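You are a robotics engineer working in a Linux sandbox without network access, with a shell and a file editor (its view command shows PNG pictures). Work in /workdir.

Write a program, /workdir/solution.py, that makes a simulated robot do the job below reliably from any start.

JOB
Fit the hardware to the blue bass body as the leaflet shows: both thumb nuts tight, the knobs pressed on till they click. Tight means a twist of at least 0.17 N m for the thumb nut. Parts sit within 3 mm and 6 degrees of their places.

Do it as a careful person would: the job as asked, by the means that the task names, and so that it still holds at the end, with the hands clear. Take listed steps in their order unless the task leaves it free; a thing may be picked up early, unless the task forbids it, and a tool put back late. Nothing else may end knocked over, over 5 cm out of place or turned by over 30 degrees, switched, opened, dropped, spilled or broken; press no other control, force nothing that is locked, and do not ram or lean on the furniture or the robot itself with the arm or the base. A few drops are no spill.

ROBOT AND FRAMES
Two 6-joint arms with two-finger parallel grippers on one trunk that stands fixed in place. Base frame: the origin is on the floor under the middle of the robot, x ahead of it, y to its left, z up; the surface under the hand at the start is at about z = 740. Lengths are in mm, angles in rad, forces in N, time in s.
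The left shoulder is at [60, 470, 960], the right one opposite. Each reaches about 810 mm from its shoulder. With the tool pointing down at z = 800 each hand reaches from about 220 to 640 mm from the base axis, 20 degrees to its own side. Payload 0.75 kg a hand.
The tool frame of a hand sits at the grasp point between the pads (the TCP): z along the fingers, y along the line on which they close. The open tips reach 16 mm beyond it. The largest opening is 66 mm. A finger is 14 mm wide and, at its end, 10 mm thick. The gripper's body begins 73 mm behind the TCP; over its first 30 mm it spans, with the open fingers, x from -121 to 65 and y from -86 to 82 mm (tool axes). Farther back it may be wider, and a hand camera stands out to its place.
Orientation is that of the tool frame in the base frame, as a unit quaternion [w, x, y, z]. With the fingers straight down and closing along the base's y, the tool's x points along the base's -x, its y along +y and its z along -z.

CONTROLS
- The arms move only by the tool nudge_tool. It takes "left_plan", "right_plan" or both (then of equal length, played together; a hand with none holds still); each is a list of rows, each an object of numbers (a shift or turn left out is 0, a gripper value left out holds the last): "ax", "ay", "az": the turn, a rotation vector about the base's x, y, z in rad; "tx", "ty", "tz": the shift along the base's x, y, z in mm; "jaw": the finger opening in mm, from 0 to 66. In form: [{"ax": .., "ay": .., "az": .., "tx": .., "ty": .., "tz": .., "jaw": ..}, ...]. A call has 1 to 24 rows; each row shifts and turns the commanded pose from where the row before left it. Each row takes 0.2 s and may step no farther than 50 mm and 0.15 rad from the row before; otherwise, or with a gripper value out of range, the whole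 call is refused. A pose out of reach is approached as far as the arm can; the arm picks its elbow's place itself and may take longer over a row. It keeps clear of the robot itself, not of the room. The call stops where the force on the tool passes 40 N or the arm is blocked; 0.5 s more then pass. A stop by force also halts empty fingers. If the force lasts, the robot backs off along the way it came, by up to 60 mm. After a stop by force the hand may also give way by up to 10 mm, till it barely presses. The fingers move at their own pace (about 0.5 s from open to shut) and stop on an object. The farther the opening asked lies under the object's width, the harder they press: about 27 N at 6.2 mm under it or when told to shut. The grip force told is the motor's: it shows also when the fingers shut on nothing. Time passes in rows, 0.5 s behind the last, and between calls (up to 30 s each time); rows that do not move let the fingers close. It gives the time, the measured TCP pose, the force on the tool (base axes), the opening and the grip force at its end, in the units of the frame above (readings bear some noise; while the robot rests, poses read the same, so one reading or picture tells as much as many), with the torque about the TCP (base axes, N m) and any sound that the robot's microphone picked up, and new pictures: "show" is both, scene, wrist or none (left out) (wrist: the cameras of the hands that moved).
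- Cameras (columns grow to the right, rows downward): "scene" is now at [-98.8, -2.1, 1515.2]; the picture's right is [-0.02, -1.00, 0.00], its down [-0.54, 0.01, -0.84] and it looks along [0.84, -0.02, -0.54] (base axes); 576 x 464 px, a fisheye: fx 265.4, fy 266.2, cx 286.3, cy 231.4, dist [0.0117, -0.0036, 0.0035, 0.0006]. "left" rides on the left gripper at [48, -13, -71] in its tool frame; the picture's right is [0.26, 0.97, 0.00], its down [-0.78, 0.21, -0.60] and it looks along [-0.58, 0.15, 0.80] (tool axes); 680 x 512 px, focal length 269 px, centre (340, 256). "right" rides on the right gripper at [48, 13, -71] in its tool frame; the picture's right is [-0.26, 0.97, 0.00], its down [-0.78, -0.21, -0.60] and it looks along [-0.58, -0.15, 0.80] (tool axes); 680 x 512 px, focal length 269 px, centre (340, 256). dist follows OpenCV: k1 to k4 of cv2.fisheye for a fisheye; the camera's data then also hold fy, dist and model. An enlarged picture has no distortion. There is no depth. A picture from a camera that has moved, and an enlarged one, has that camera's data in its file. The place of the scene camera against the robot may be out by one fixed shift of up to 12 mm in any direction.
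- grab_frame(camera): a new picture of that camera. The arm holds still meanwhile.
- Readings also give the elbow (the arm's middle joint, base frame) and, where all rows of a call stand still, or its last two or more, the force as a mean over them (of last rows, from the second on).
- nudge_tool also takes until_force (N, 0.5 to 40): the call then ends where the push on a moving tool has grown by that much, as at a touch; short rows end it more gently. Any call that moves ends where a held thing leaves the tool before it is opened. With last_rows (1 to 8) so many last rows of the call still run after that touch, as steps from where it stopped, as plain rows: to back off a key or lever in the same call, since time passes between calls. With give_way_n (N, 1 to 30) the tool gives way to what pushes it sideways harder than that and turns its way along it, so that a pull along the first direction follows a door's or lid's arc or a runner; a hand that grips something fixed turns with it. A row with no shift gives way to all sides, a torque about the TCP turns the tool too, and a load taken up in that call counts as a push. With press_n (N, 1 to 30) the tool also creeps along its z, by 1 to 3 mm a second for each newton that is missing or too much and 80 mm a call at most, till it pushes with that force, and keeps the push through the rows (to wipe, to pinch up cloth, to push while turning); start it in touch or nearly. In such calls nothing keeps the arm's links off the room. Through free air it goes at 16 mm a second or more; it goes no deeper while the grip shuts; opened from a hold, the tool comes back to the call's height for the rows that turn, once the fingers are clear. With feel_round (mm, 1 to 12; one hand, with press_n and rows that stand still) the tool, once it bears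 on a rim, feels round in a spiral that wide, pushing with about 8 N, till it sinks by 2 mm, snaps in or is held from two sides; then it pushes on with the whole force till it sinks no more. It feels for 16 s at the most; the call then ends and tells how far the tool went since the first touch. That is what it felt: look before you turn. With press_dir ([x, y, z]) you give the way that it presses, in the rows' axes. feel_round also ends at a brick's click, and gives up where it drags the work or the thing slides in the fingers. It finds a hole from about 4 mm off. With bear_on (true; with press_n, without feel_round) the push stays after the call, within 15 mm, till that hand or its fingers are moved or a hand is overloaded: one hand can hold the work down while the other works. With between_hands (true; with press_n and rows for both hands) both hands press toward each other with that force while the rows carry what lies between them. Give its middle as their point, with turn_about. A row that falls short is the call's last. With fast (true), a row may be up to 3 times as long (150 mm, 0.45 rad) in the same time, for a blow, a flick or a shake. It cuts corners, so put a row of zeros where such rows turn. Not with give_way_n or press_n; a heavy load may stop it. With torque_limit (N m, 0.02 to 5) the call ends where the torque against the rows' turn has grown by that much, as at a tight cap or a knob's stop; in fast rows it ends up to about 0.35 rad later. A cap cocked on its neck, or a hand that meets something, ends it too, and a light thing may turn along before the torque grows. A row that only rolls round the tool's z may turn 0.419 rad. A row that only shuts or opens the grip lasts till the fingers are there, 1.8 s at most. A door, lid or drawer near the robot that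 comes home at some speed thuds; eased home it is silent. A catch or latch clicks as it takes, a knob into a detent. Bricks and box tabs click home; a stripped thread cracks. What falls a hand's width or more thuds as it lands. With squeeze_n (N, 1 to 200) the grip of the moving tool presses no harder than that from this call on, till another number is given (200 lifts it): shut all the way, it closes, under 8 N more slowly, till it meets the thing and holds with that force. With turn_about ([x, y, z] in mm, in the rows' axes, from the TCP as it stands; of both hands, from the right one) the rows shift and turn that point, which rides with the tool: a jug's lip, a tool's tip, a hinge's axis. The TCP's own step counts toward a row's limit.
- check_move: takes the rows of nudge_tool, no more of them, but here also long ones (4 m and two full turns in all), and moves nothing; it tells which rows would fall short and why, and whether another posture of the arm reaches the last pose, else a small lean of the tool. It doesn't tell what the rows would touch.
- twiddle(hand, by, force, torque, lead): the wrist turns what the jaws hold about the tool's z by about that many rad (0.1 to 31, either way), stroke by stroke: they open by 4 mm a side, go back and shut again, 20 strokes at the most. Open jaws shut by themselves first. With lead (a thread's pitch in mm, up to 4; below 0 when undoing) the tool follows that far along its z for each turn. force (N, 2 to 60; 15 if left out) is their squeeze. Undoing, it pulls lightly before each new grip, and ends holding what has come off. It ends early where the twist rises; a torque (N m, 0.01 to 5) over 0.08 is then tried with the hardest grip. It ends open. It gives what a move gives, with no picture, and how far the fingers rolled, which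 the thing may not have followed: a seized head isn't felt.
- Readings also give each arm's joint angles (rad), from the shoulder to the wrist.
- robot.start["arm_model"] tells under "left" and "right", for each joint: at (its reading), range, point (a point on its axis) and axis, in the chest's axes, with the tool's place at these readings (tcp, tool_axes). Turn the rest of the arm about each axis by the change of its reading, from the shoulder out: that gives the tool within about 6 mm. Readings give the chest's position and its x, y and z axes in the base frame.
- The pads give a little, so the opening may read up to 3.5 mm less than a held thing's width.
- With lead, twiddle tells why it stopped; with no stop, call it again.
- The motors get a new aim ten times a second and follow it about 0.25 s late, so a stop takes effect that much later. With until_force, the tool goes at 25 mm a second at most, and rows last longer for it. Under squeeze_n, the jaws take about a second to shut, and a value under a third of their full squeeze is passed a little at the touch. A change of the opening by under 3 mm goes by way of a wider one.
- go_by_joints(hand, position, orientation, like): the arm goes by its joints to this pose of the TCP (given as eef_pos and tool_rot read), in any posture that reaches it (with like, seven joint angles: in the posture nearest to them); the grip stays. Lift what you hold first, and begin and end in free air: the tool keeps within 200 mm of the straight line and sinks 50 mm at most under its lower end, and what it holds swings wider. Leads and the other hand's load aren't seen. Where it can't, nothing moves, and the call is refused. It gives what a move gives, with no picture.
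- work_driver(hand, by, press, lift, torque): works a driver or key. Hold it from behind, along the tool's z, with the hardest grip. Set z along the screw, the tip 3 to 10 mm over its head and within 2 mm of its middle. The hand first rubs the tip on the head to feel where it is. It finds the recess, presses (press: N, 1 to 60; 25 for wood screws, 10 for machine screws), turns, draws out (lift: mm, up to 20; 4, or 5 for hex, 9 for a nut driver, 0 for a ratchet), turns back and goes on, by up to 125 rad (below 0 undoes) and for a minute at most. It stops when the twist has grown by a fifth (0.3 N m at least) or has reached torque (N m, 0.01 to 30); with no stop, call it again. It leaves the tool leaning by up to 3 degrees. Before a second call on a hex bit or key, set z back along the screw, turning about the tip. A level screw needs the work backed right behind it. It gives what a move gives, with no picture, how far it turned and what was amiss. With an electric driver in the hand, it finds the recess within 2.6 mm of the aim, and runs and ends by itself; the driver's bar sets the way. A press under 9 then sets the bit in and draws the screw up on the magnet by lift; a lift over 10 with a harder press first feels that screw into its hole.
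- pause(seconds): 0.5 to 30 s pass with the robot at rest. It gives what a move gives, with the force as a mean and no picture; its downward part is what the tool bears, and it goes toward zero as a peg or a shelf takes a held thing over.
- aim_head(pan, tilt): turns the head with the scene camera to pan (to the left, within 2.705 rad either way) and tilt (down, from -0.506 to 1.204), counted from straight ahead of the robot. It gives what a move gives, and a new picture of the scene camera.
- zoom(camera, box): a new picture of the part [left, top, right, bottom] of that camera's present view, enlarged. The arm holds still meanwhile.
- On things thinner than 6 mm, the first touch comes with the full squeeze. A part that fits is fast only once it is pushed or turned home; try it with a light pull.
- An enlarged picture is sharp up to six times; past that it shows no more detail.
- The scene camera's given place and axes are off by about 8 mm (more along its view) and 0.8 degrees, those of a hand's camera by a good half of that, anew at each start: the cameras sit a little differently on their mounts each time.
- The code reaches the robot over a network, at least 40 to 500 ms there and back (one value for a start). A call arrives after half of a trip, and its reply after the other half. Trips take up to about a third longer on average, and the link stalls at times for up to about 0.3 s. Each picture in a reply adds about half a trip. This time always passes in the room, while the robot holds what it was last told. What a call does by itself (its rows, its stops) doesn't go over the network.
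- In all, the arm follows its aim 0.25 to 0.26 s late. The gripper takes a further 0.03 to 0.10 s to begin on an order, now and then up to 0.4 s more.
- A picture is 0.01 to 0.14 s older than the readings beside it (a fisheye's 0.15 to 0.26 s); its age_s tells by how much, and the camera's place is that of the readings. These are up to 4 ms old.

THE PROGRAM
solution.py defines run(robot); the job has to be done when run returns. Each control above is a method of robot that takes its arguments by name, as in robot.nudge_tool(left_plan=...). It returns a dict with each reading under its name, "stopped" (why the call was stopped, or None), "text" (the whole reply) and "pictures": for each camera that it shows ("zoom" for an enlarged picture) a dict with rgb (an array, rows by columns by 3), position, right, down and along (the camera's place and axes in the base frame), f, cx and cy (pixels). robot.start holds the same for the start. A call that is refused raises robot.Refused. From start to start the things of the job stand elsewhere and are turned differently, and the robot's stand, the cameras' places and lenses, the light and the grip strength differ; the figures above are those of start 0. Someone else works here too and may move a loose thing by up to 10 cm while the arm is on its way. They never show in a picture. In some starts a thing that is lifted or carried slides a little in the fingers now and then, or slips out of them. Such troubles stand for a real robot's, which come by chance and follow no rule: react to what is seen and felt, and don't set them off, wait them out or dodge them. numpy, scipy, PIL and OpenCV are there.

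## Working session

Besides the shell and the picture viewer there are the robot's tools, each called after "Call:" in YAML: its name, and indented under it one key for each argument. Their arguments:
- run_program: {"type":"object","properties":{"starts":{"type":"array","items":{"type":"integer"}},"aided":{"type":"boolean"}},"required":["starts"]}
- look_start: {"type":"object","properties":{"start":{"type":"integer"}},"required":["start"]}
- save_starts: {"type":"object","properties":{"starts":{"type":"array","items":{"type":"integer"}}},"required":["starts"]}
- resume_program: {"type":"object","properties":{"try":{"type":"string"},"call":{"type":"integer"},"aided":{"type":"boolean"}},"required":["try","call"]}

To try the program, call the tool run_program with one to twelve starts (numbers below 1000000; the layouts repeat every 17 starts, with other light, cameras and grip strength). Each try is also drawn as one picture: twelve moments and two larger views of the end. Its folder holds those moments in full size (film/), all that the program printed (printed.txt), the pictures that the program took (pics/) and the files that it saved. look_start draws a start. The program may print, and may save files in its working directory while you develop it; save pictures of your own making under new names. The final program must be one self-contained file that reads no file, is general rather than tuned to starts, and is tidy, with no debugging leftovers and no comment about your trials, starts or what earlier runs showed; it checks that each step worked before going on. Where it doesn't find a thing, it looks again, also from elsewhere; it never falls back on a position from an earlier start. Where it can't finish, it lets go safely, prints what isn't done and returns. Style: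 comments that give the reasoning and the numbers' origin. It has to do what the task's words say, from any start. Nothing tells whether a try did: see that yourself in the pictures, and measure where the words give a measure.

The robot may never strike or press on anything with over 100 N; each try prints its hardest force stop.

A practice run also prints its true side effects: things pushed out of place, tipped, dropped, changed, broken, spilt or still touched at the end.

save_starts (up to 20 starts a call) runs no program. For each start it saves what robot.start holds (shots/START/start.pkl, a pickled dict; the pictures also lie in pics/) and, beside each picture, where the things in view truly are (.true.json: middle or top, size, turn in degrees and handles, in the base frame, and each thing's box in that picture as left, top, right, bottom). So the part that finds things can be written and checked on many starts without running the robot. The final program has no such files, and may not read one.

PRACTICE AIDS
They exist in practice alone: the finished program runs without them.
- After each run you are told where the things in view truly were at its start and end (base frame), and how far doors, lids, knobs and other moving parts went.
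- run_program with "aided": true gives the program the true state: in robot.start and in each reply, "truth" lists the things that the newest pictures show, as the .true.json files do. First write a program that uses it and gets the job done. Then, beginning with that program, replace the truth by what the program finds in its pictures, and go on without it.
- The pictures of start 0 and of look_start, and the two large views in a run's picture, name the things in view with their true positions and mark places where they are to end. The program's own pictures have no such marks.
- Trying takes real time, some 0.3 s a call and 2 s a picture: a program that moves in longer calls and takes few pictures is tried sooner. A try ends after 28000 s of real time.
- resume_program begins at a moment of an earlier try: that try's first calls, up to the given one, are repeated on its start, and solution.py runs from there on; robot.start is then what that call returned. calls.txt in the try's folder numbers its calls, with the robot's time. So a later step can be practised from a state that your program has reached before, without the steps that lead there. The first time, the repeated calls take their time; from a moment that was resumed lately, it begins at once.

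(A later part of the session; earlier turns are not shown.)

```bash
cd /workdir && cat src/30_things* src/40_arm*
```

```text
# ---------------------------------------------------------------------------
# What the hand, the body and the parts look like (mm, measured in enlarged pictures)
# ---------------------------------------------------------------------------

TIP = 16.0  # the fingertips reach this far beyond the TCP


def finger_edges(width):
    """The three straight edges that outline each fingertip in the hand's own camera."""
    lines = [((-0.6, 0.0, TIP), (7.4, 0.04, TIP), (0, 1, -1)),
             ((8.34, 2.7, TIP - 1), (11.44, 9.16, TIP - 16), (0, -1, 0)),
             ((-1.98, 0.08, TIP - 1), (-17.78, 4.53, TIP - 45), (0, 1, 0))]
    rows = np.vstack([segment(a, b, inward, DARKER, step) for (a, b, inward), step in zip(lines, (0.7, 1.0, 2.5))])
    rows[:, 1] += width / 2
    return Shape(marks=[rows, rows * np.r_[np.tile((1, -1, 1), 3), 1, 1, 1]])


def finger_pieces(width):
    """Convex pieces that cover the fingers as the hand's camera sees them."""
    tip = [(-1.6, -0.2, TIP), (8.4, -0.2, TIP), (8.2, 2, TIP), (-1.6, 2, TIP)]
    blade = tip + [(13.5, 2.4, -10), (13.5, 13, -10), (-11, 13, -10), (-29, 7.4, -60), (-29, 34, -60), (13, 7.4, -60)]
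    knuckle = [(13, 3, -10), (13.5, 13, -10), (23, 6, -45), (23, 31, -44), (23, 8, -58), (22, 40, -53),
               (-29, 8, -58), (-29, 34, -58)]
    return [(np.array(piece, float) + (0, width / 2, 0)) * (1, side, 1) for piece in (blade, knuckle) for side in (1, -1)]


def lattice(xs, ys, zs, step=11.0):
    """Points that cover the faces of a box."""
    points = corners(*[np.linspace(a, b, int(np.ceil((b - a) / step)) + 1) for a, b in (xs, ys, zs)])
    return points[((points == points.min(0)) | (points == points.max(0))).any(1)]


# The hand in the tool's frame: the fingers' rail, the two cameras, the arm of the big one, the wrist.
HAND = np.vstack([lattice((-33, 33), (-86, 86), (-102, -73)), lattice((38, 66), (-27, 27), (-92, -62)),
                  lattice((-121, -58), (-28, 28), (-145, -90)), lattice((-70, -20), (-14, 14), (-130, -98)),
                  lattice((-32, 28), (-30, 30), (-200, -98), 20)])
PAD = np.array([3.5, 0, TIP])  # the middle of the fingertips, which are 10 mm wide there


def finger_points(width):
    """Points over both fingers, which widen from the tip to the knuckle."""
    tip, knuckle = corners((-1.5, 3.5, 8.5), (0, 5, 10), [TIP]), corners((-29, -4, 22), (7, 20, 34), [-60])
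    finger = np.vstack([tip + (knuckle - tip) * share for share in (0, 0.07, 0.15, 0.25, 0.4, 0.6, 0.8, 1)])
    return np.vstack([(finger + (0, width / 2, 0)) * (1, side, 1) for side in (1, -1)])


# The body's frame: the origin is on its face, amid the pocket of the rear pickup; x points
# across the strings to the controls, y toward the neck. Pockets: x, y, size in x, size in y.
POCKETS = {"rear": (0, 0, 90.5, 39.6), "front": (0, 90, 90.5, 39.6),
           "controls": (100, 8, 25.55, 95.4), "battery": (100, -69.6, 27.85, 50.85)}
BODY_HEIGHT = 42.0


def pocket_edges(names):
    return Shape(marks=[rectangle(x, y, 0, a, b, WARMER, 2.5) for x, y, a, b in map(POCKETS.get, names)])


BODY_OUTLINE = np.array([
    (0, -140), (50, -140), (100, -131), (135, -105), (155, -70), (162, -30), (158, 5), (140, 50), (118, 92),
    (111, 122), (118, 165), (127, 208), (122, 240), (108, 252), (94, 240), (82, 206), (65, 194), (48, 202),
    (36, 214), (30, 230), (-32, 237), (-55, 234), (-73, 244), (-83, 268), (-86, 305), (-94, 327), (-106, 332),
    (-120, 320), (-131, 280), (-131, 222), (-114, 165), (-107, 130), (-114, 92), (-140, 42), (-156, 5),
    (-160, -25), (-152, -65), (-128, -103), (-90, -127), (-50, -137)]) @ np.eye(2, 3)
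NECK_POCKET = (0, 192, 64, 80)
PEGS = [(-55, -76), (55, -76), (-82, 27), (-82, 63)]  # studs and pins, up to 12.4 high



class Kind:
    """A sort of part. Its frame has the origin in its underside and x along its length.

    box: from x, to x, from y, to y, height. turns: how many turns about z leave it as it
    looks (0 for a round part). colour: brass, dark or light. The fingers close along the
    axis `across` round the point `hold`, whose z is the height of their tips. It meets
    the rim or the pins of its seat `entry` above it, and the hand takes it `depth` further."""

    def __init__(self, name, shape, box, turns, colour, across, hold, entry, depth):
        self.name, self.shape, self.turns, self.colour = name, shape, turns, colour
        self.low, self.high = np.array([box[0], box[2], 0.0]), np.array([box[1], box[3], box[4]], float)
        self.middle, self.size = (self.low + self.high) / 2, self.high - self.low
        self.points = lattice(*zip(self.low, self.high))
        self.across, self.hold, self.width = across, np.array(hold, float), self.size[across]
        self.entry, self.depth = entry, depth


BRIDGE = Kind("bridge", Shape(
    [block((-68, 68), (-31.6, 24.4), (0, 4), 0.5), block((-39, 39), (-31.6, -27.6), (3, 15), 0.7)],
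    [circle(x, 0, 4, 3.8, count=28) for x in (-55, 55)]
    + [segment((-38, y, 7), (38, y, 7), (0, 1, 0), step=4) for y in (-14.5, -11.7, 11.7, 14.5)]),
    (-68, 68, -31.6, 24.4, 15), 1, "light", 1, (0, -3.6, 1.2), 10.7, 10.7)
NUT = Kind("thumb nut", Shape([turned([(12, 4.4), (12, 14), (11, 15)])], [circle(0, 0, 15, 3.3, DARKER)], 1.0),
           (-12, 12, -12, 12, 15), 0, "brass", 1, (0, 0, 5.5), 6.7, 2.0)
SADDLE = Kind("saddle", Shape([block((-11, 11), (-7.5, 7.5), (0, 15), 1)],
                              [segment((-9, y, 15), (9, y, 15), (0, -y, 0), DARKER, 1) for y in (-1, 1)], 1.0),
              (-11, 11, -7.5, 7.5, 15), 2, "brass", 0, (0, 0, 5.5), 3.0, 3.0)
PICKUP = Kind("pickup", Shape([block((-44.5, 44.5), (-19, 19), (0, 25), 3)],
                              [circle(x, y, 25, 3.67, LIGHTER, 12) for x in (-28.5, -9.5, 9.5, 28.5) for y in (-8, 8)], 2.0),
              (-44.5, 44.5, -19, 19, 25), 2, "dark", 1, (0, 0, 14.0), 12.3, 12.3)
REST = Kind("thumb rest", Shape([block((-30, 30), (-8, 8), (0, 15), 0.4)], [circle(x, 0, 15, 3, DARKER) for x in (-18, 18)]),
            (-30, 30, -8, 8, 15), 2, "light", 1, (0, 0, 4.0), 12.4, 12.4)
BATTERY = Kind("battery", Shape([block((-24.2, 21.2), (-13, 13), (0, 17), 1.5)],
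                                [segment((9, -11, 17), (9, 11, 17), (1, 0, 0), LIGHTER, 1)]),
               (-24.2, 24.2, -13, 13, 17), 1, "light", 1, (-1.5, 0, 10.0), 19.2, 8.0)
PLATE = Kind("control plate", Shape(
    [np.vstack([turned([(19.8, 13.5), (19.8, 16)], x) for x in (-35, 95)])]
    + [turned([(3, 18.5), (3, 30.2), (2.2, 31)], x, count=16) for x in (-35, 0, 35)]),
    (-55, 115, -19.8, 19.8, 31), 1, "light", 1, (17, 0, 9.5), 13.5, 7.5)
KNOB = Kind("knob", Shape([turned([(9.85, 0), (9.85, 15), (8.45, 17.3), (5.5, 18.5), (0, 19)])], step=0.8),
            (-9.85, 9.85, -9.85, 9.85, 19), 0, "dark", 1, (0, 0, 4.5), 12.0, 12.0)


class Seat:
    """Where a part belongs, in the frame of the part it sits on (`base`) or of the body.
    `part` is the pose, in the body's frame, at which the part was found once it was fitted."""

    def __init__(self, kind, x, y, z, degrees=0.0, base=None):
        self.kind, self.base, self.part = kind, base, None
        self.place = flat_pose(x, y, z, np.radians(degrees))

    def pose(self):
        return self.place if self.base is None else self.base.part @ self.place


def leaflet():
    """The seats in the order of the leaflet's steps 2 to 9."""
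    bridge, plate = Seat(BRIDGE, 0, -76, 0), Seat(PLATE, 100, 8, -13.5, -90)
    return [bridge, Seat(NUT, -55, -76, 4), Seat(NUT, 55, -76, 4),
            *[Seat(SADDLE, x, 0, 4, 90, bridge) for x in (-28.5, -9.5, 9.5, 28.5)],
            Seat(PICKUP, 0, 0, -12.3), Seat(PICKUP, 0, 90, -12.3), Seat(REST, -82, 45, 0, 90),
            Seat(BATTERY, 100, -69.6, -19.2, -90), plate, *[Seat(KNOB, x, 0, 19, 0, plate) for x in (-35, 0, 35)]]

# ---------------------------------------------------------------------------
# One arm: kinematics, calibration and motion
# ---------------------------------------------------------------------------

JOINTS = [0, 1, 3, 4, 5, 6]  # the readings list seven joints, of which the third is fixed


class Arm:
    """Joint angles are always those of the readings. The arm truly stands at these plus
    `offsets`, and its camera sits at `mount` in the tool's frame; both are calibrated."""

    SCATTER = np.array([0.6, 2.0, 1.2, 0.6, 0.6, 0.6]) / 1000

    def __init__(self, side, start):
        self.side = side
        model = start["arm_model"][side]
        chest = np.array(start["chest position"], float)
        self.rest = np.array(model["at"])[JOINTS]
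        self.limits = np.array(model["range"])[JOINTS]
        self.pivots = np.array(model["point"])[JOINTS] + chest
        self.axes = unit(np.array(model["axis"])[JOINTS])
        u, _, vt = np.linalg.svd(np.array(model["tool_axes"]).T)
        self.rest_tool = pose(np.array(model["tcp"]) + chest, u @ vt)
        self.shoulder = self.pivots[1]
        self.offsets = np.zeros(6)
        self.read(start)
        self.given_mount = inverse(self.chain(self.q)[0]) @ picture_pose(start["pictures"][side])
        self.mount = self.given_mount
        self.rebase()

    def chain(self, q):
        """The tool's pose by the model, and each joint's axis and a point on it."""
        R, t = np.eye(3), np.zeros(3)
        axes, pivots = np.empty((6, 3)), np.empty((6, 3))
        for j in range(6):
            axes[j], pivots[j] = R @ self.axes[j], R @ self.pivots[j] + t
            R = R @ rotation(self.axes[j] * (q[j] - self.rest[j]))
            t = pivots[j] - R @ self.pivots[j]
        return pose(t, R) @ self.rest_tool, axes, pivots

    def jacobian(self, q):
        T, axes, pivots = self.chain(q)
        return T, np.vstack([np.cross(axes, T[:3, 3] - pivots).T, axes.T])

    def tool(self, q=None):
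        """Where the tool truly is."""
        return self.chain((self.q if q is None else q) + self.offsets)[0]

    def converge(self, T, q):
        """Joint angles of the plain model for the pose T, or None (Newton's method)."""
        for _ in range(40):
            now, J = self.jacobian(q)
            error = np.r_[T[:3, 3] - now[:3, 3], rotation_vector(T[:3, :3] @ now[:3, :3].T)]
            if abs(error[:3]).max() < 0.005 and abs(error[3:]).max() < 3e-5:
                return q
            step = np.linalg.lstsq(J, error, rcond=None)[0]
            q = q + step * min(1, 0.5 / abs(step).max())
            q[2] = max(q[2], 0.3)  # the elbow stays up
        return None

    def joints_for(self, T, near=None, easy=True):
        """Joint angles that truly bring the tool to T, or None if it is out of (easy) reach."""
        upper, fore = np.linalg.norm(self.pivots[[2, 4]] - self.pivots[[1, 2]], axis=1)
        wrist = apply(T, apply(inverse(self.rest_tool), self.pivots[4])) - self.shoulder
        if np.linalg.norm(wrist) > (0.975 if easy else 0.995) * (upper + fore):
            return None
        if near is None:
            rest = self.pivots[4] - self.shoulder
            swing = wrap(np.arctan2(wrist[1], wrist[0]) - np.arctan2(rest[1], rest[0]))
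            near = np.array([self.rest[0] + swing * self.axes[0, 2], 0.4, 1.4, 0, 1.2, self.rest[5]])
            now, axes, _ = self.chain(near)
            across = T[:3, 1] - axes[5] * (T[:3, 1] @ axes[5])
            near[5] += np.arctan2(np.cross(now[:3, 1], across) @ axes[5], now[:3, 1] @ across)
        q = self.converge(T, near + self.offsets)
        if q is None:
            return None
        q = wrap(q - self.offsets)
        # Clear of the joints' ends, and of the straight wrist, where two joints line up.
        margin = 0.25 if easy else 0.06
        inside = (q > self.limits[:, 0] + margin).all() and (q < self.limits[:, 1] - margin).all()
        return q if inside and q[4] > 0.15 + margin and abs(q[3]) < 1.6 - margin else None

    def read(self, reply):
        """Takes in a reply. The joint readings are rounded to 0.001 rad (0.5 mm at the
        tool), so they are sharpened with the tool's position, which comes to 0.1 mm."""
        q = np.array(reply[self.side + "_joint angles"])[JOINTS]
        T, J = self.jacobian(q)
        axes = quaternion_axes(reply[self.side + "_tool_rot"])
        error = np.r_[reply[self.side + "_eef_pos"] - T[:3, 3], rotation_vector(axes @ T[:3, :3].T)]
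        weight = np.repeat([1 / 0.05, 1 / 0.0007], 3)
        rows = np.vstack([J * weight[:, None], np.eye(6) / 0.0004])
        self.q = q + np.linalg.lstsq(rows, np.r_[error * weight, np.zeros(6)], rcond=None)[0]
        self.width = reply[self.side + "_gripper_width"]
        self.grip = reply[self.side + "_grasp_force"]

    def joints_at(self, picture):
        """The joint angles at which a picture was taken, from its camera's stated pose."""
        q = self.converge(picture_pose(picture) @ inverse(self.given_mount), self.q)
        return self.q if q is None else q

    def friction(self, q):
        """How far each joint trails its command (rad); measured in free air. The shoulder's
        share grows with the load on it, so with the tool's distance."""
        reach = np.linalg.norm(self.chain(q)[2][4, :2] - self.shoulder[:2])
        return np.array([2.5, 3 + 0.0245 * reach, 5.5, 2.8, 2.5, 2.5]) / 1000

    def sag(self, q):
        """The twist by which the command must lead the tool to make up for the weight of the
        arm and the hand; fitted to moves in free air."""
        T, _, pivots = self.chain(q)
        reach, height = (pivots[4] - self.shoulder) * (1, 1, 0), pivots[4, 2] - self.shoulder[2]
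        shift = (0.0096 - 5e-5 * height) * reach + (0, 0, 0.046 * np.linalg.norm(reach))
        lever = T[:3, :3] @ (0.0084, 0, 0.009) + 5.3e-5 * reach
        return np.r_[shift, np.cross(lever, (0, 0, 1))]

    def rebase(self):
        """At the start and after a stop, the robot's command is the one that holds the arm still."""
        self.bias = np.zeros(6)
        self.command = self.chain(self.q + self.lag(self.q))[0]

    def lag(self, q):
        """How far the command must lie ahead of each joint for it to feel no pull."""
        return np.linalg.solve(self.jacobian(q)[1], self.sag(q) + self.bias)

    def learn_lag(self, before):
        """Updates `bias`, the part of the lag that the sag leaves unexplained. A joint that
        has just moved rests at the rim of its friction; one that hasn't, anywhere within."""
        lag = self.lag(self.q)
        commanded = self.converge(self.command, self.q + lag)
        if commanded is not None:
            lead, friction, moved = commanded - self.q, self.friction(self.q), self.q - before
            inside = np.clip(lag, lead - friction, lead + friction)
            lag = np.where(abs(moved) > 0.002, lead - np.sign(moved) * friction, inside)
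            self.bias = self.jacobian(self.q)[1] @ lag - self.sag(self.q)

    def command_for(self, q, before):
        """The commanded pose that makes the joints go from `before` to q."""
        way = np.clip((q - before) / 0.001, -1, 1)
        return self.chain(q + self.lag(q) + way * self.friction(q))[0]

    def correction(self, T, point, tolerance):
        """Joint angles that bring a point of the tool nearer to where it is at T. A joint
        that is set going stops a little at random, so only those are used that gain more
        than they scatter: for the last fraction of a millimetre, those of the wrist."""
        now, axes, pivots = self.chain(self.q + self.offsets)
        J = np.vstack([np.cross(axes, apply(now, point) - pivots).T, axes.T]) / tolerance[:, None]
        error = self.error(T, point) / tolerance
        best = (np.inf, None)
        for choice in range(64):
            used = choice >> np.arange(6) & 1
            step = np.linalg.solve((J * used).T @ (J * used) + 0.01 * np.eye(6), (J * used).T @ error)
            cost = np.sum((error - J @ step) ** 2) + np.sum((J * used * self.SCATTER) ** 2)
            best = min(best, (cost, choice, step))
        return self.q + best[2]

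    def error(self, T, point):
        """What a point of the tool, and its turn, still lack of the pose T (base axes)."""
        now = self.tool()
        return np.r_[apply(T, point) - apply(now, point), rotation_vector(T[:3, :3] @ now[:3, :3].T)]

    def rows_to(self, commands, stretch=1):
        """The rows of nudge_tool that lead through these commanded poses."""
        rows = []
        for T in commands:
            change = np.r_[T[:3, 3] - self.command[:3, 3], rotation_vector(T[:3, :3] @ self.command[:3, :3].T)]
            count = int(max(np.linalg.norm(change[:3]) / 48, np.linalg.norm(change[3:]) / 0.145) / stretch) + 1
            rows += [dict(zip(("tx", "ty", "tz", "ax", "ay", "az"), map(float, change / count))) for _ in range(count)]
            self.command = T
        return rows
```

```bash
cd /workdir && cat src/50_cal* src/55_bench* src/60_rig*
```

```text
# ---------------------------------------------------------------------------
# Self-calibration
# ---------------------------------------------------------------------------

class Calibration:
    """Estimates, from all fits of the body's pockets and of the fingertips so far, the
    body's pose and for each arm its joint offsets and the seat of its camera."""

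    # The tool is read 2 to 6 degrees off, and a camera sits about 4 mm and 0.4 degrees off.
    ARM_SPREAD = np.r_[np.radians([1.5, 1.0, 1.0, 2.5, 2.5, 2.5]), [4.5] * 3, np.radians([0.5] * 3)]
    BODY_SPREAD = np.r_[15, 15, 4, 1e-4, 1e-4, np.radians(3)]  # it lies flat on the bench
    # What the model leaves unexplained in one picture of the body, or of the fingers.
    BODY_SLACK = spread(0.2, 0.08)
    FINGER_SLACK = spread(0.12, 0.15)

    def __init__(self, arms, body):
        self.arms = list(arms)
        self.body = self.first_body = body
        self.sigma = np.r_[self.BODY_SPREAD, self.ARM_SPREAD, self.ARM_SPREAD]
        self.state = np.zeros(len(self.sigma))
        self.cov = np.diag(self.sigma ** 2)
        self.sightings = []

    def expect(self, arm, q):
        """The body's pose in the camera's frame at the joint angles q (the tool's pose if q
        is None), and how that twists with the state."""
        H = np.zeros((6, len(self.state)))
        k = 6 + 12 * self.arms.index(arm)
        if q is None:
            seen = inverse(arm.mount)
        else:
            tool, axes, pivots = arm.chain(q + arm.offsets)
            seen = inverse(tool @ arm.mount) @ self.body
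            H[:, :6] = np.eye(6)
            H[:, k:k + 6] = -adjoint(inverse(self.body)) @ np.vstack([np.cross(pivots, axes).T, axes.T])
        H[:, k + 6:k + 12] = -adjoint(inverse(seen))
        return seen, H

    def uncertainty(self, arm, q):
        H = self.expect(arm, q)[1]
        return H @ self.cov @ H.T + 9 * (self.FINGER_SLACK if q is None else self.BODY_SLACK)

    def add(self, arm, q, camera, fit):
        soften = np.linalg.inv(np.eye(6) + fit.information @ (self.FINGER_SLACK if q is None else self.BODY_SLACK))
        self.sightings.append((arm, q, inverse(camera) @ fit.T, soften @ fit.information, soften @ fit.pull))
        for _ in range(3):
            self.improve()

    def improve(self):
        """One Gauss-Newton step; sightings that disagree with the rest count less."""
        normal, pull = np.diag(self.sigma ** -2), -self.state / self.sigma ** 2
        for n, (arm, q, seen, information, own_pull) in enumerate(self.sightings):
            expected, H = self.expect(arm, q)
            error = to_twist(inverse(seen) @ expected)
            weight = 1.0 if n == len(self.sightings) - 1 else 1 / (1 + error @ information @ error / 30)
            normal += weight * H.T @ information @ H
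            pull += weight * H.T @ (own_pull - information @ error)
        self.cov = np.linalg.inv(normal)
        self.state += self.cov @ pull
        self.body = self.first_body @ from_twist(self.state[:6])
        for arm, values in zip(self.arms, self.state[6:].reshape(2, 12)):
            arm.offsets = values[:6].copy()
            arm.mount = arm.given_mount @ from_twist(values[6:])



# ---------------------------------------------------------------------------
# The bench: where the body lies, what else stands on it, and how high
# ---------------------------------------------------------------------------

BENCH = 740.0  # its height as the task gives it; the calibration refines it


class Grid:
    """Square cells over all that the arms can reach."""

    def __init__(self, cell):
        self.cell, self.corner = cell, np.array([100.0, -900.0])
        xs, ys = np.arange(self.corner[0], 900, cell), np.arange(self.corner[1], 650, cell)
        self.xy = np.stack(np.meshgrid(xs, ys, indexing="ij"), -1)
        self.shape = self.xy.shape[:2]

    def index(self, points):
        cells = np.rint((np.asarray(points)[..., :2] - self.corner) / self.cell).astype(int)
        return tuple(np.moveaxis(np.clip(cells, 0, np.array(self.shape) - 1), -1, 0))

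    def polygon(self, points, convex=True):
        """The cells under a polygon, or under the convex hull of some points."""
        cells = np.rint((points[:, 1::-1] - self.corner[::-1]) / self.cell * 16).astype(np.int32)
        return cv2.fillPoly(np.zeros(self.shape, np.uint8), [cv2.convexHull(cells) if convex else cells], 1, shift=4) > 0

    def distance(self, cells):
        """Each cell's distance in mm from the nearest of the given ones."""
        return cv2.distanceTransform((~cells).astype(np.uint8), cv2.DIST_L2, 5) * self.cell

    def seen(self, view, image, z):
        """What an image of the view holds for each cell at the level z; zero out of sight."""
        lens = np.array([[view.f, 0, view.centre[0] - 0.5], [0, view.f, view.centre[1] - 0.5], [0, 0, 1]])
        plane = np.array([[0, self.cell, self.corner[0]], [self.cell, 0, self.corner[1]], [0, 0, z], [0, 0, 1]])
        H = lens @ inverse(view.camera)[:3] @ plane
        values = cv2.warpPerspective(image, H, self.shape[::-1], flags=cv2.INTER_NEAREST | cv2.WARP_INVERSE_MAP)
        values[np.add.outer(H[2, 1] * np.arange(self.shape[0]), H[2, 0] * np.arange(self.shape[1])) + H[2, 2] < 1] = 0
        return values


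def tint(colours):
    """Logarithms of red and of blue against green, which light and shade leave alone."""
    logs = np.log(colours + 3)
    return logs[..., 0] - logs[..., 1], logs[..., 2] - logs[..., 1]


def find_body(views, level):
    """Slides and turns the body's outline over the blue in each view, laid out from above.
    Gives the best pose and the share of the pattern that agrees there."""
    grid, half, middle = Grid(5.0), 58, np.array([0.0, 95.0])
    pattern = np.zeros((2 * half + 1,) * 2, np.float32)

    def fill(polygon, value):
        cv2.fillPoly(pattern, [np.rint((polygon - middle)[:, ::-1] / grid.cell + half).astype(np.int32)], value)

    fill(BODY_OUTLINE[:, :2], 1)
    pattern[(ndimage.distance_transform_edt(pattern == 0) < 5) & (pattern == 0)] = -1
    for x, y, a, b in [*POCKETS.values(), NECK_POCKET]:
        fill(np.array([(-a, -b), (a, -b), (a, b), (-a, b)]) / 2 + (x, y), -1)
    maps = []
    for view in views:
        red, blue = tint(view.smooth)
        maps.append(grid.seen(view, np.where(blue - red > 0.5, 1, -1).astype(np.float32) * view.open, level))
    evidence = np.clip(np.sum(maps, 0) / 1.5, -1, 1)
    best = (-1.0, None)
    for degrees in range(0, 360, 3):
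        turn = cv2.getRotationMatrix2D((half, half), degrees, 1)
        kernel = cv2.warpAffine(pattern, turn, pattern.shape) / abs(pattern).sum()
        score = cv2.filter2D(evidence, -1, kernel, borderType=cv2.BORDER_CONSTANT)
        cell = np.unravel_index(score.argmax(), score.shape)
        if score[cell] > best[0]:
            best = (score[cell], flat_pose(*grid.xy[cell], level, np.radians(degrees)) @ flat_pose(*-middle))
    return best[1], best[0]


class Spot:
    """Something that lies about: its middle, the direction and size of its footprint, its colour."""

    def __init__(self, xy, z, colour):
        (x, y), (a, b), degrees = cv2.minAreaRect(xy.astype(np.float32))
        self.xy, self.middle, self.colour = xy, np.array([x, y, z]), colour
        self.yaw = np.radians(degrees + 90 * (b > a))
        self.size = np.array([max(a, b), min(a, b)])

    def unlike(self, kind):
        """How badly it matches a kind of part; below 1 is a fair match. What is hidden behind
        a thing counts to its footprint, so too large a one weighs less than too small a one."""
        excess = self.size - kind.size[:2]
        return np.sum(np.where(excess > 0, excess / 30, -excess / (6 + 0.15 * kind.size[:2]))) + (self.colour != kind.colour)


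class Bench:
    """Wherever a view shows the bench's own colour, nothing stands in the line of sight. So
    several views carve out the free space, and what is left are the things, of whatever sort."""

    LEVELS = [0, 8, 16, 22, 28, 34, 45, 60, 80, 110, 150, 200]
    UNKNOWN = 400.0
    WALL_GAP = 15.0  # the bench stands about 20 mm off the walls

    def __init__(self, views, body):
        self.grid = grid = Grid(2.0)
        self.level = body[2, 3] - BODY_HEIGHT
        from_body = grid.distance(grid.polygon(apply(body, BODY_OUTLINE), False))
        colours = [self.relative_colours(view, views, (from_body > 20) & (from_body < 120)) for view in views]
        masks = [self.bare(view, colour) for view, colour in zip(views, colours)]
        free = [sum(grid.seen(view, mask, self.level + z) for view, mask in zip(views, masks)) > 0 for z in self.LEVELS]
        self.loose = np.select(free, self.LEVELS, self.UNKNOWN)
        self.top = grid.polygon(grid.xy[self.largest(free[0])])
        beyond = grid.distance(self.top)
        front = np.cumsum(self.top, 0) == 0  # between the bench and the robot, which keeps clear of itself
        self.loose[~self.top] = np.where((beyond < self.WALL_GAP) | front & self.top.any(0), 0, self.UNKNOWN)[~self.top]
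        self.inland = grid.distance(~self.top)
        self.loose[self.top & (self.inland < 8) | (from_body < 6)] = 0
        solid = ndimage.binary_opening(~free[1] & (self.inland > 7) & (from_body > 6), np.ones((4, 4)))
        labels, count = ndimage.label(solid)
        tops = [grid.seen(view, np.dstack([colour, view.open]), self.level + 15) for view, colour in zip(views, colours)]
        self.spots = [Spot(grid.xy[labels == k], self.level, self.colour_at(tops, labels == k))
                      for k in range(1, count + 1) if (labels == k).sum() * grid.cell ** 2 < 12000]

    @staticmethod
    def largest(cells):
        labels = ndimage.label(cells)[0]
        return labels == 1 + np.bincount(labels.ravel())[1:].argmax()

    def relative_colours(self, view, views, round_body):
        """Red tint, blue tint and brightness against the bench as this camera renders it."""
        bench = np.vstack([self.grid.seen(other, other.smooth, self.level)[round_body & (self.grid.seen(other, other.open, self.level) > 0)]
                           for other in views if other.arm is view.arm])
        soft = cv2.GaussianBlur(view.smooth, (0, 0), 0.8)
        tints = [own - np.median(usual) for own, usual in zip(tint(soft), tint(bench))]
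        return np.dstack(tints + [view.smooth.mean(2) / np.median(bench.mean(1))]).astype(np.float32)

    @staticmethod
    def bare(view, colour):
        """The pixels that show the bench. Grey things are 0.15 less green than it is; gloss
        takes up to 0.07 off it, and shadows up to two thirds of its brightness."""
        red, blue, brightness = np.moveaxis(colour, -1, 0)
        like = (abs((red + blue) / 2 + 0.02) < 0.1) & (abs(red - blue) < 0.15) & (brightness > 0.33) & (brightness < 1.8)
        # A flat line of sight would turn a small error of the camera's pose into a large one.
        pixels = np.dstack(np.meshgrid(*map(np.arange, like.shape[::-1])))
        steep = np.linalg.norm(view.on_level(pixels, BENCH) - view.camera[:3, 3], axis=2) < 2 * (view.camera[2, 3] - BENCH)
        labels = ndimage.label(ndimage.binary_opening(like & steep & (view.open > 0), np.ones((5, 5))))[0]
        return ndimage.binary_erosion((labels > 0) & (np.bincount(labels.ravel())[labels] > 400), np.ones((3, 3))).astype(np.uint8)

    @staticmethod
    def colour_at(tops, cells):
        core = ndimage.binary_erosion(cells, iterations=2)
        samples = np.vstack([top[core if core.any() else cells] for top in tops])
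        red, blue, brightness = samples[samples[:, 3] >= samples[:, 3].max(), :3].T
        if np.percentile(red - blue, 75) > 0.5:  # quartiles, as glare bleaches a thing in some of the views
            return "brass"
        return "dark" if np.percentile(brightness, 25) < 1.0 and np.median(red + blue) > 0 else "light"

    def take(self, spot):
        """Forgets a spot, once the part on it is known by its shape."""
        self.spots.remove(spot)
        self.loose[self.grid.distance(self.grid.polygon(spot.xy)) < 9] = 0


class Obstacles:
    """Distances from all that stands on the bench: the unknown things, the body with its
    pegs, and the known parts as (kind, pose)."""

    def __init__(self, bench, body, parts):
        grid = self.grid = bench.grid
        heights = bench.loose + bench.level
        pieces = [apply(body, turned([(3, 0), (3, 12.4)], x, y, 8)) for x, y in PEGS]
        for piece in pieces + [apply(T, piece) for kind, T in parts for piece in kind.shape.pieces]:
            np.maximum(heights, bench.level + 2 * np.ceil((piece[:, 2].max() - bench.level) / 2 - 0.2), heights, where=grid.polygon(piece))
        np.maximum(heights, bench.level + BODY_HEIGHT, heights, where=grid.polygon(apply(body, BODY_OUTLINE), False))
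        self.levels = np.unique(heights)
        self.distances = np.stack([grid.distance(heights >= z) for z in self.levels], -1)

    def around(self, points):
        """The least distance of the points from anything."""
        over = np.maximum(points[:, 2:] - self.levels, 0)
        return np.hypot(self.distances[self.grid.index(points)], over).min()

    def beside(self, points):
        """The least distance sideways, from the things that stand higher than a point."""
        return np.where(self.levels > points[:, 2:] + 0.5, self.distances[self.grid.index(points)], 99).min()


# ---------------------------------------------------------------------------
# The robot: moving, gripping and looking
# ---------------------------------------------------------------------------

OPEN = 66.0
TCP = np.zeros(3)


def tolerance(across, along, degrees):
    return np.r_[across, across, along, np.radians([degrees] * 3)]


class Trouble(Exception):
    """A step went wrong in a way that a new attempt may mend."""


class Rig:
    def __init__(self, robot):
        self.robot = robot
        self.lenses = robot.start["pictures"]
        self.left, self.right = self.arms = [Arm(side, robot.start) for side in ("left", "right")]
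        self.clicks = 0

    def call(self, control, **arguments):
        try:
            reply = getattr(self.robot, control)(**arguments)
        except self.robot.Refused as refusal:
            raise Trouble(f"a call was refused: {refusal}") from refusal
        if "left_eef_pos" in reply:
            for arm in self.arms:
                arm.read(reply)
        self.clicks += "click" in reply["text"]
        return reply

    def play(self, arm, rows, **options):
        """Runs rows, 24 at a time. A stop makes the measured pose the commanded one; unless
        the options ask for it, it means a collision or a lost part."""
        for k in range(0, len(rows), 24):
            reply = self.call("nudge_tool", **{arm.side + "_plan": rows[k:k + 24]}, **options)
            if reply["stopped"]:
                arm.rebase()
                if options.keys() & {"feel_round", "torque_limit"}:
                    break
                raise Trouble(reply["stopped"])
        return reply

    def follow(self, arm, path, jaw=None, free=True, pace=0.11, **options):
        """Moves through a list of joint angles, `pace` rad a row. Only a move in free air
        tells the arm's lag."""
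        commands, before = [], arm.q
        for q in path:
            count = int(abs(q - before).max() / pace) + 1
            commands += [arm.command_for(before + (q - before) * (k + 1) / count, before) for k in range(count)]
            last, before = before, q
        rows = arm.rows_to(commands, 3 if options.get("fast") else 1)
        if jaw is not None:
            rows[0]["jaw"] = float(jaw)
        reply = self.play(arm, rows, **options)
        if free:
            arm.learn_lag(last)
        return reply

    def line(self, arm, T, step=8.0, **options):
        """Moves the tool straight to T, `step` mm a row."""
        start, path = arm.tool(), [arm.q]
        change = to_twist(inverse(start) @ T)
        count = int(np.linalg.norm(change[:3]) / step) + 1
        for k in range(count):
            path.append(arm.joints_for(start @ from_twist(change * (k + 1) / count), path[-1], easy=False))
            if path[-1] is None:
                raise Trouble("a straight move is out of reach")
        return self.follow(arm, path[1:], **options)

    def settle(self, arm, T, within, point=TCP):
        """Corrects until a point of the tool, and its turn, lie within the tolerance."""
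        for _ in range(8):
            if (abs(arm.error(T, point)) < within).all():
                return True
            self.follow(arm, [arm.correction(T, point, within)])
        return (abs(arm.error(T, point)) < 2 * within).all()

    def set_jaw(self, arm, width, **options):
        return self.play(arm, [{"jaw": float(width)}, {}], **options)

    def look(self, arm, points=None, margin=8, mask=True):
        """A view from the hand's camera, enlarged round the points if there are any."""
        if points is None:
            picture = self.call("grab_frame", camera=arm.side)["pictures"][arm.side]
        else:
            whole = View(self.lenses[arm.side], arm.tool() @ arm.mount)
            pixels, depth = whole.project(points)
            full = np.array(whole.open.shape[::-1], float)
            low, high = np.clip(pixels.min(0), 0, full), np.clip(pixels.max(0), 0, full)
            size = full * np.clip(((high - low + 2 * margin * whole.f / depth.mean()) / full).max(), 1 / 6, 0.95)
            corner = np.clip((low + high - size) / 2, 0, full - size)
            box = [int(v) for v in np.r_[corner, corner + size]]
            picture = self.call("zoom", camera=arm.side, box=box)["pictures"]["zoom"]
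        q = arm.joints_at(picture)
        view = View(picture, arm.tool(q) @ arm.mount)
        view.arm, view.q = arm, q
        if mask:
            self.hide_fingers(arm, view)
        return view

    @staticmethod
    def hide_fingers(arm, view):
        for piece in finger_pieces(arm.width):
            view.hide(apply(view.camera @ inverse(arm.mount), piece), 2 + 0.003 * view.f)
```

```bash
cd /workdir && cat src/70_plan* src/80_job*
```

```text
# ---------------------------------------------------------------------------
# Planning grips and routes
# ---------------------------------------------------------------------------

HOVER = 55.0  # from this high over a grip the camera sees the part clear of the fingers
GAZE = unit(np.array([-0.26, 0, 1]))  # the middle of what the open fingers leave in sight (tool axes)


def opening(kind):
    return min(OPEN, kind.width + 12)


def alike(kind, T):
    """The poses in which a part looks as it does at T."""
    count = kind.turns or 12
    return [T @ flat_pose(yaw=2 * np.pi * k / count) for k in range(count)]


def grips(kind, final):
    """Poses of the tool in a part's frame, each with its cost. A final grip is the one that
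    fits the part, so it is nearly upright and leaves room for the seat's rim; for a nut,
    which is turned by the wrist, it is upright and on the wrist's axis."""
    screwed = final and kind is NUT
    tilts = [0] if screwed else [0, 10, -10, 20, -20] + [30, -28, -34, 38, -40, 46] * (not final)
    headings = np.arange(0, 360, 20) if not kind.turns else 90 * (1 - kind.across) + np.array([0, 180])
    hold = kind.hold.copy()
    if not final and kind is not PLATE:
        hold[2] = min(hold[2], 5.5)
    for tilt in np.radians(tilts):
        # The hold is 4 mm up the pads; leaning lowers a corner of their 10 mm wide tips.
        pad = (0.3 if screwed else PAD[0], 0, TIP - 4)
        point = hold + (0, 0, 4 * np.cos(tilt) + 5 * abs(np.sin(tilt)))
        for heading in np.radians(headings):
            axes = tool_axes(heading, tilt)
            yield 5 * abs(tilt), pose(point - axes @ pad, axes)


class Planner:
    def __init__(self, bench, obstacles):
        self.bench, self.obstacles = bench, obstacles

    def strain(self, arm, T, jaw):
        """The cost of working at T: infinite if it can't be done, else growing with a lack of
        room and with an elbow that is nearly straight or a wrist near its end."""
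        hand = self.obstacles.around(apply(T, HAND))
        fingers = self.obstacles.beside(apply(T, finger_points(jaw)))
        q = arm.joints_for(T) if hand > 4 and fingers > 1 else None
        if q is None or arm.joints_for(raised(T, HOVER), q) is None:
            return np.inf
        return max(0, 22 - hand) / 3 + max(0, 8 - fingers) / 1.5 + 5 * max(0, 0.9 - q[2]) + 2 * max(0, abs(q[5]) - 2.2)

    def picks(self, arm, kind, P, final):
        """The workable grips on a part at P, the best first."""
        rated = [(cost + self.strain(arm, P @ grip, opening(kind)), grip) for cost, grip in grips(kind, final)]
        return sorted((pick for pick in rated if pick[0] < np.inf), key=lambda pick: pick[0])

    def carry(self, arm, kind, picks, goal):
        """The cost, grip and goal pose of the best way to take a part to the goal."""
        best = (np.inf, None, None)
        for cost, grip in picks[:8]:
            for end in alike(kind, goal) if cost < best[0] else ():
                total = cost + self.strain(arm, end @ grip, kind.width + 7)
                if total < best[0]:
                    best = (total, grip, end)
        return best

    def free_places(self, kind, arms):
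        """Poses for a part on the bare bench, those first that the arms reach with most ease."""
        xy = self.bench.grid.xy[::12, ::12].reshape(-1, 2)
        reach = np.max([abs(np.linalg.norm(xy - arm.shoulder[:2], axis=1) - 400) for arm in arms], 0)
        room = self.obstacles.distances[::12, ::12, 1].ravel()
        for x, y in xy[np.argsort(reach - np.minimum(room, 70))]:
            for degrees in range(0, 180, 30) if kind.turns else [0]:
                T = flat_pose(x, y, self.bench.level, np.radians(degrees)) @ flat_pose(*-kind.middle[:2])
                under = apply(T, kind.points[kind.points[:, 2] == 0])
                if self.bench.inland[self.bench.grid.index(under)].min() < 20:
                    break
                if self.obstacles.beside(under) > 14:
                    yield T

    def relay(self, arm, kind, picks, fitter, seat):
        """The cost, grip and place of the best way to set a part down where the fitting arm
        can take it in a final grip."""
        options = []
        for _, place in zip(range(150), self.free_places(kind, (arm, fitter))):
            cost, grip, end = self.carry(arm, kind, picks, place)
            if cost < np.inf:
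                cost += self.carry(fitter, kind, self.picks(fitter, kind, end, True), seat)[0]
            if cost < np.inf:
                options.append((cost, grip, end))
                if len(options) >= (12 if kind.turns else 3):
                    break
        return min(options, key=lambda option: option[0], default=(np.inf, None, None))

    def viewpoint(self, arm, target, distance):
        """A pose of the tool from which its camera looks at the target, as steeply as it can."""
        bearing = np.arctan2(*(target - arm.shoulder)[1::-1])
        for tilt in np.radians([0, 20, -20, 35, 50]):
            for turn in np.radians([0, 45, -45, 90, -90, 135, -135]):
                axes = tool_axes(bearing + turn, tilt)
                T = pose(target - axes @ (GAZE * distance + arm.mount[:3, 3]), axes)
                if self.obstacles.around(apply(T, np.vstack([HAND, finger_points(OPEN)]))) > 25 and arm.joints_for(T) is not None:
                    return T
        return None

    def route(self, arm, goal, points):
        """Joint angles that lead to the goal with 20 mm of room round the given points of the
        tool's frame: by as low a way as there is, drawn in toward the robot if need be."""
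        start, end = arm.tool(), arm.joints_for(goal, easy=False)
        if end is None:
            raise Trouble("a pose is out of reach")
        needed = min(20, *(self.obstacles.around(apply(T, points)) - 3 for T in (start, goal)))
        home = np.array([340.0, 0.6 * arm.shoulder[1]])
        for inward in (0, 0.35, 0.8):
            for lift in (-np.inf, 0, 25, 50, 80, 120, 170):
                level, ends = max(start[2, 3], goal[2, 3]) + lift, []
                for T, q in ((start, arm.q), (goal, end)):
                    up = raised(T, max(0, level - T[2, 3]))
                    ways = [up, flat_pose(*inward * (home - T[:2, 3])) @ up][:1 + (inward > 0)]
                    ends.append([arm.joints_for(way, q, easy=False) for way in ways if not np.allclose(way, T, atol=2)])
                path = ends[0] + ends[1][::-1] + [end]
                if all(q is not None for q in path) and self.clear(arm, path, points, needed):
                    return path
        raise Trouble("no clear route")

    def clear(self, arm, path, points, needed):
        for a, b in zip([arm.q] + path, path):
            for q in np.linspace(a, b, int((abs(b - a) / (1, 1, 1, 2, 2, 4)).max() / 0.025) + 2)[1:]:
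                if self.obstacles.around(apply(arm.tool(q), points)) < needed:
                    return False
        return True


# ---------------------------------------------------------------------------
# Getting to know the bench, and finding the parts on it
# ---------------------------------------------------------------------------

class Part:
    def __init__(self, kind, T):
        self.kind, self.T = kind, T


class Workshop:
    """What is known of the bench, the body and the parts, and the ways to look at them."""

    # Poses for the survey: x, distance from the middle line, heading toward the arm's own
    # side, tilt. They keep the hand between the shoulders, where no wall can stand, and well
    # above all that stands on the bench. The last is where the arm waits.
    SURVEY = [(300, 110, 0, -10), (440, 130, -20, 5), (530, 260, -30, 5), (530, 420, 0, 0),
              (430, 440, 90, -10), (400, 440, -90, -15), (310, 400, 0, -10)]
    SURVEY_HEIGHT = 280.0

    def __init__(self, robot):
        self.rig = Rig(robot)
        self.seats, self.loose, self.held = leaflet(), [], None
        self.body = self.bench = self.planner = None

    def waiting_pose(self, arm, station=-1):
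        x, y, heading, tilt = self.SURVEY[station]
        side = np.sign(arm.shoulder[1])
        return pose((x, side * y, BENCH + self.SURVEY_HEIGHT), tool_axes(side * np.radians(heading), np.radians(tilt)))

    def park(self, arm):
        if self.planner is None:
            self.rig.follow(arm, [arm.joints_for(self.waiting_pose(arm))], OPEN)
        elif np.linalg.norm(arm.tool()[:3, 3] - self.waiting_pose(arm)[:3, 3]) > 40:
            self.travel(arm, self.waiting_pose(arm))

    def survey(self, shift=(0, 0)):
        """Looks over the whole bench with both hands and maps it anew."""
        views = []
        for arm in self.rig.arms:
            self.park(arm)
        for arm in self.rig.arms:
            for station in range(len(self.SURVEY)):
                q = arm.joints_for(flat_pose(*shift) @ self.waiting_pose(arm, station), easy=False)
                if q is not None:
                    self.rig.follow(arm, [q], OPEN)
                    views.append(self.rig.look(arm))
        if self.body is None:
            self.calibrate(views)
            for view in views:
                view.camera = view.arm.tool(view.q) @ view.arm.mount
                self.rig.hide_fingers(view.arm, view)
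        self.bench, self.loose = Bench(views, self.body), []
        self.update()
        drawmap(self.bench)  #dev
        self.take_stock()

    def calibrate(self, views):
        body, agreement = find_body([view for view in views if view.arm is self.rig.right], BENCH + BODY_HEIGHT)
        note("body", tw(body), agreement)  #dev
        if agreement < 0.3:
            raise Trouble("the body is not in sight")
        calibration, pockets = Calibration(self.rig.arms, body), pocket_edges(POCKETS)
        for arm in self.rig.arms[::-1]:
            stations, seen, jaws = self.stations(arm, calibration.body, pockets), 0, [30, OPEN]
            while stations and (seen < 6 or jaws and seen < 12):
                # The nearest view comes first, then always the one that tells most.
                telling = [(seen > 0) * np.linalg.slogdet(calibration.uncertainty(arm, q))[1] - 6 * np.log(distance)
                           for q, distance in stations]
                q, distance = stations.pop(int(np.argmax(telling)))
                self.rig.follow(arm, [q], OPEN)
                cov = calibration.uncertainty(arm, arm.q)
                view = self.rig.look(arm, apply(calibration.body, pockets.points), 15 + 2 * np.sqrt(cov.diagonal().max()))
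                fit = Fit([view], pockets, calibration.body, cov)
                note("body", len(stations), distance, fit.support, fit.count, tw(inverse(calibration.body) @ fit.T)); draw(fit, [view], "body")  #dev
                if fit.support > 0.75 and fit.count > 100:
                    calibration.add(arm, view.q, view.camera, fit)
                    seen += 1
                if jaws and self.sight_fingers(arm, jaws[0], calibration):
                    jaws.pop(0)
            self.park(arm)
            note("offsets", np.degrees(arm.offsets), tw(inverse(arm.given_mount) @ arm.mount), calibration.body[:3, 3])  #dev
            if seen < 4 or len(jaws) > 1:
                raise Trouble("the cameras can't be calibrated")
        self.body = calibration.body

    def sight_fingers(self, arm, jaw, calibration):
        """The fingertips tell where the camera sits, if they stand out from what is behind them."""
        if jaw != OPEN:
            self.rig.set_jaw(arm, jaw)
        fingers = finger_edges(arm.width)
        view = self.rig.look(arm, apply(arm.tool(), fingers.points), 8, mask=False)
        view.camera = arm.mount
        fit = Fit([view], fingers, np.eye(4), calibration.uncertainty(arm, None))
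        note("finger", fit.support, tw(fit.T)); draw(fit, [view], "finger")  #dev
        if fit.support > 0.9:
            calibration.add(arm, None, view.camera, fit)
        return fit.support > 0.9

    def stations(self, arm, body, pockets):
        """Postures over the near side of the bench that have most of the pockets in sight."""
        view, found = View(self.rig.lenses[arm.side], arm.mount), []
        self.rig.hide_fingers(arm, view)
        points = apply(body, pockets.points[::4])
        bearing = np.arctan2(*(points.mean(0) - arm.shoulder)[1::-1])
        for swing, reach, height in corners((-0.3, 0, 0.3), (330, 440, 540), (130, 220)):
            position = np.r_[arm.shoulder[:2] + reach * np.array([np.cos(bearing + swing), np.sin(bearing + swing)]), body[2, 3] + height]
            for turn, tilt, _ in np.radians(corners((0, 45, -45, 90, -90, 140, -140), (-20, 5, 30, 45), [0])):
                T = pose(position, tool_axes(bearing + turn, tilt))
                if T[0, 3] < points[:, 0].mean() + 40 and abs(T[1, 3]) < 450 and view.shows(apply(inverse(T), points)).mean() > 0.75:
                    q = arm.joints_for(T)
                    if q is not None:
                        found.append((q, np.linalg.norm(apply(T, arm.mount[:3, 3]) - points.mean(0))))
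        return found

    def fitted(self):
        return [seat for seat in self.seats if seat.part is not None]

    def update(self, without=None):
        """Renews the planner's obstacles, leaving out the part that is to be taken."""
        parts = [(part.kind, part.T) for part in self.loose if part is not without]
        parts += [(seat.kind, self.body @ seat.part) for seat in self.fitted()]
        self.planner = Planner(self.bench, Obstacles(self.bench, self.body, parts))

    def travel(self, arm, T):
        """Takes the hand to T, open unless it holds a part, while the other arm waits aside."""
        for other in self.rig.arms:
            if other is not arm and not np.allclose(T, self.waiting_pose(arm)):
                self.park(other)
        holding = self.held is not None and self.held.arm is arm
        points = [HAND, finger_points(arm.width if holding else OPEN)] + ([apply(self.held.T, self.held.kind.points)] if holding else [])
        self.rig.follow(arm, self.planner.route(arm, T, np.vstack(points)), None if holding else OPEN)

    def nearer_arm(self, point):
        """The right arm does the fitting, so it is preferred by 100 mm."""
        return min(self.rig.arms, key=lambda arm: np.linalg.norm(point[:2] - arm.shoulder[:2]) - 100 * (arm is self.rig.right))

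    def lacking(self):
        """The kinds of which more are still to be fitted than are known to lie about."""
        wanted, known = [seat.kind for seat in self.seats if seat.part is None], [part.kind for part in self.loose]
        return [kind for kind in dict.fromkeys(wanted) if wanted.count(kind) > known.count(kind)]

    def take_stock(self):
        """Has a close look at the spots that may be parts, the fair matches first."""
        waiting = sorted(self.bench.spots, key=lambda spot: spot.middle[1])
        for limit in (1.0, 1.8, 3.0):
            for spot in list(waiting):
                if any(spot.unlike(kind) < limit for kind in self.lacking()):
                    waiting.remove(spot)
                    part = self.inspect(spot, [kind for kind in self.lacking() if spot.unlike(kind) < 3])
                    if part:
                        self.bench.take(spot)
                        self.loose.append(part)
                        self.update()

    def inspect(self, spot, kinds):
        """Gives the part on a spot, if it is of one of these kinds."""
        arm, length = self.nearer_arm(spot.middle), max(kind.size[0] for kind in kinds)
        T = self.planner.viewpoint(arm, spot.middle, 150 + 0.5 * length)
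        if T is None:
            return None
        self.travel(arm, T)
        view = self.rig.look(arm, spot.middle + turned([(length / 2, 0), (length / 2, 20)]), 12)
        fits = []
        for kind in kinds:
            # The footprint of a small part tells little about its turn.
            turns = {SADDLE: range(0, 180, 30), BATTERY: (0, 25, -25, 180, 205, 155)}.get(kind, (0, 180)[:1 + (kind.turns == 1)])
            cov = spread((6, 6, 1.5), (0.5, 0.5, 0.01 if not kind.turns else 10 if len(turns) > 2 else 5))
            for turn in np.radians(turns):
                guess = flat_pose(*spot.middle, spot.yaw + turn) @ flat_pose(*-kind.middle[:2])
                fits.append((Fit([view], kind.shape, guess, cov), kind))
        fit, kind = max(fits, key=lambda pair: pair[0].support)
        note("inspect", kind.name, arm.side, "%.1f" % spot.unlike(kind), {k.name: round(max(float(f.support) for f, j in fits if j is k), 2) for k in kinds}, fit.count, tw(fit.T)); draw(fit, [view], "inspect_" + kind.name)  #dev
        return Part(kind, fit.T) if self.convincing(fit) else None

    @staticmethod
    def convincing(fit):
        return fit.support > 0.48 and fit.count > 20

    def find(self, kind):
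        for part in self.loose:
            if part.kind is kind:
                return part
        raise Trouble(f"no {kind.name} is to be seen")

    def sight(self, arm, shape, T, cov, hidden=(), tag=""):
        """Fits a shape to an enlarged picture of the place where it is expected."""
        view = self.rig.look(arm, apply(T, shape.points), 10)
        for piece in hidden:
            view.hide(piece, 2)
        fit = Fit([view], shape, T, cov)
        note(tag, fit.support, fit.count, tw(inverse(T) @ fit.T)); draw(fit, [view], tag)  #dev
        return fit

    def held_pieces(self, arm):
        return [apply(arm.tool() @ self.held.T, piece) for piece in self.held.kind.shape.pieces] if self.held else []

    def landmarks(self):
        """The body as it looks by now: its empty pockets and the parts fitted so far."""
        fitted = self.fitted()
        empty = [name for name, (x, y, _, _) in POCKETS.items() if not any(np.allclose(s.pose()[:2, 3], (x, y), atol=5) for s in fitted)]
        marks = [pocket_edges([name]).marks for name in empty] + [moved(s.part, s.kind.shape.marks) for s in fitted if s.kind in (PICKUP, REST)]
        pieces = [apply(s.part, piece) for s in fitted for piece in s.kind.shape.pieces if s.kind in (REST, PLATE)]
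        screens = [apply(s.part, piece) for s in fitted for piece in s.kind.shape.pieces if s.kind not in (REST, PLATE)]
        return Shape(pieces, marks, 2.5, screens)

    def sight_body(self, arm):
        """Finds the body anew from where the hand is. That follows any shift of it, and takes
        up what the calibration has left of the arm's errors in this posture."""
        view, landmarks = self.rig.look(arm), self.landmarks()
        for piece in self.held_pieces(arm):
            view.hide(piece, 4)
        for cov in (spread((1.5, 1.5, 0.8), (0.25, 0.25, 0.5)), spread((8, 8, 0.8), (0.25, 0.25, 3))):
            fit = Fit([view], landmarks, self.body, cov)
            note("landmarks", fit.support, fit.count, tw(inverse(self.body) @ fit.T), "sd", deg6(np.sqrt(np.diag(fit.cov)))); draw(fit, [view], "landmarks")  #dev
            if fit.support > 0.6 and fit.count > 30:
                self.body = flat_pose(*fit.T[:2, 3], self.body[2, 3], yaw_of(fit.T))
                return fit.T
        raise Trouble("the body is not where it was")

    def sight_seat(self, arm, body, seat, cov):
        """Fits the part that is to be in a seat; those that stand round it are masked."""
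        kind, T = seat.kind, body @ (seat.pose() if seat.part is None else seat.part)
        waist = apply(T, kind.middle)[2]
        others = [apply(body @ other.part, piece) for other in self.fitted() if other is not seat for piece in other.kind.shape.pieces]
        shape = Shape(kind.shape.pieces, [kind.shape.marks], kind.shape.step, floor=-seat.pose()[2, 3] - 4)
        hidden = [piece for piece in others if piece[:, 2].max() > waist] + self.held_pieces(arm)
        return self.sight(arm, shape, T, cov, hidden, "seat_" + kind.name)
```

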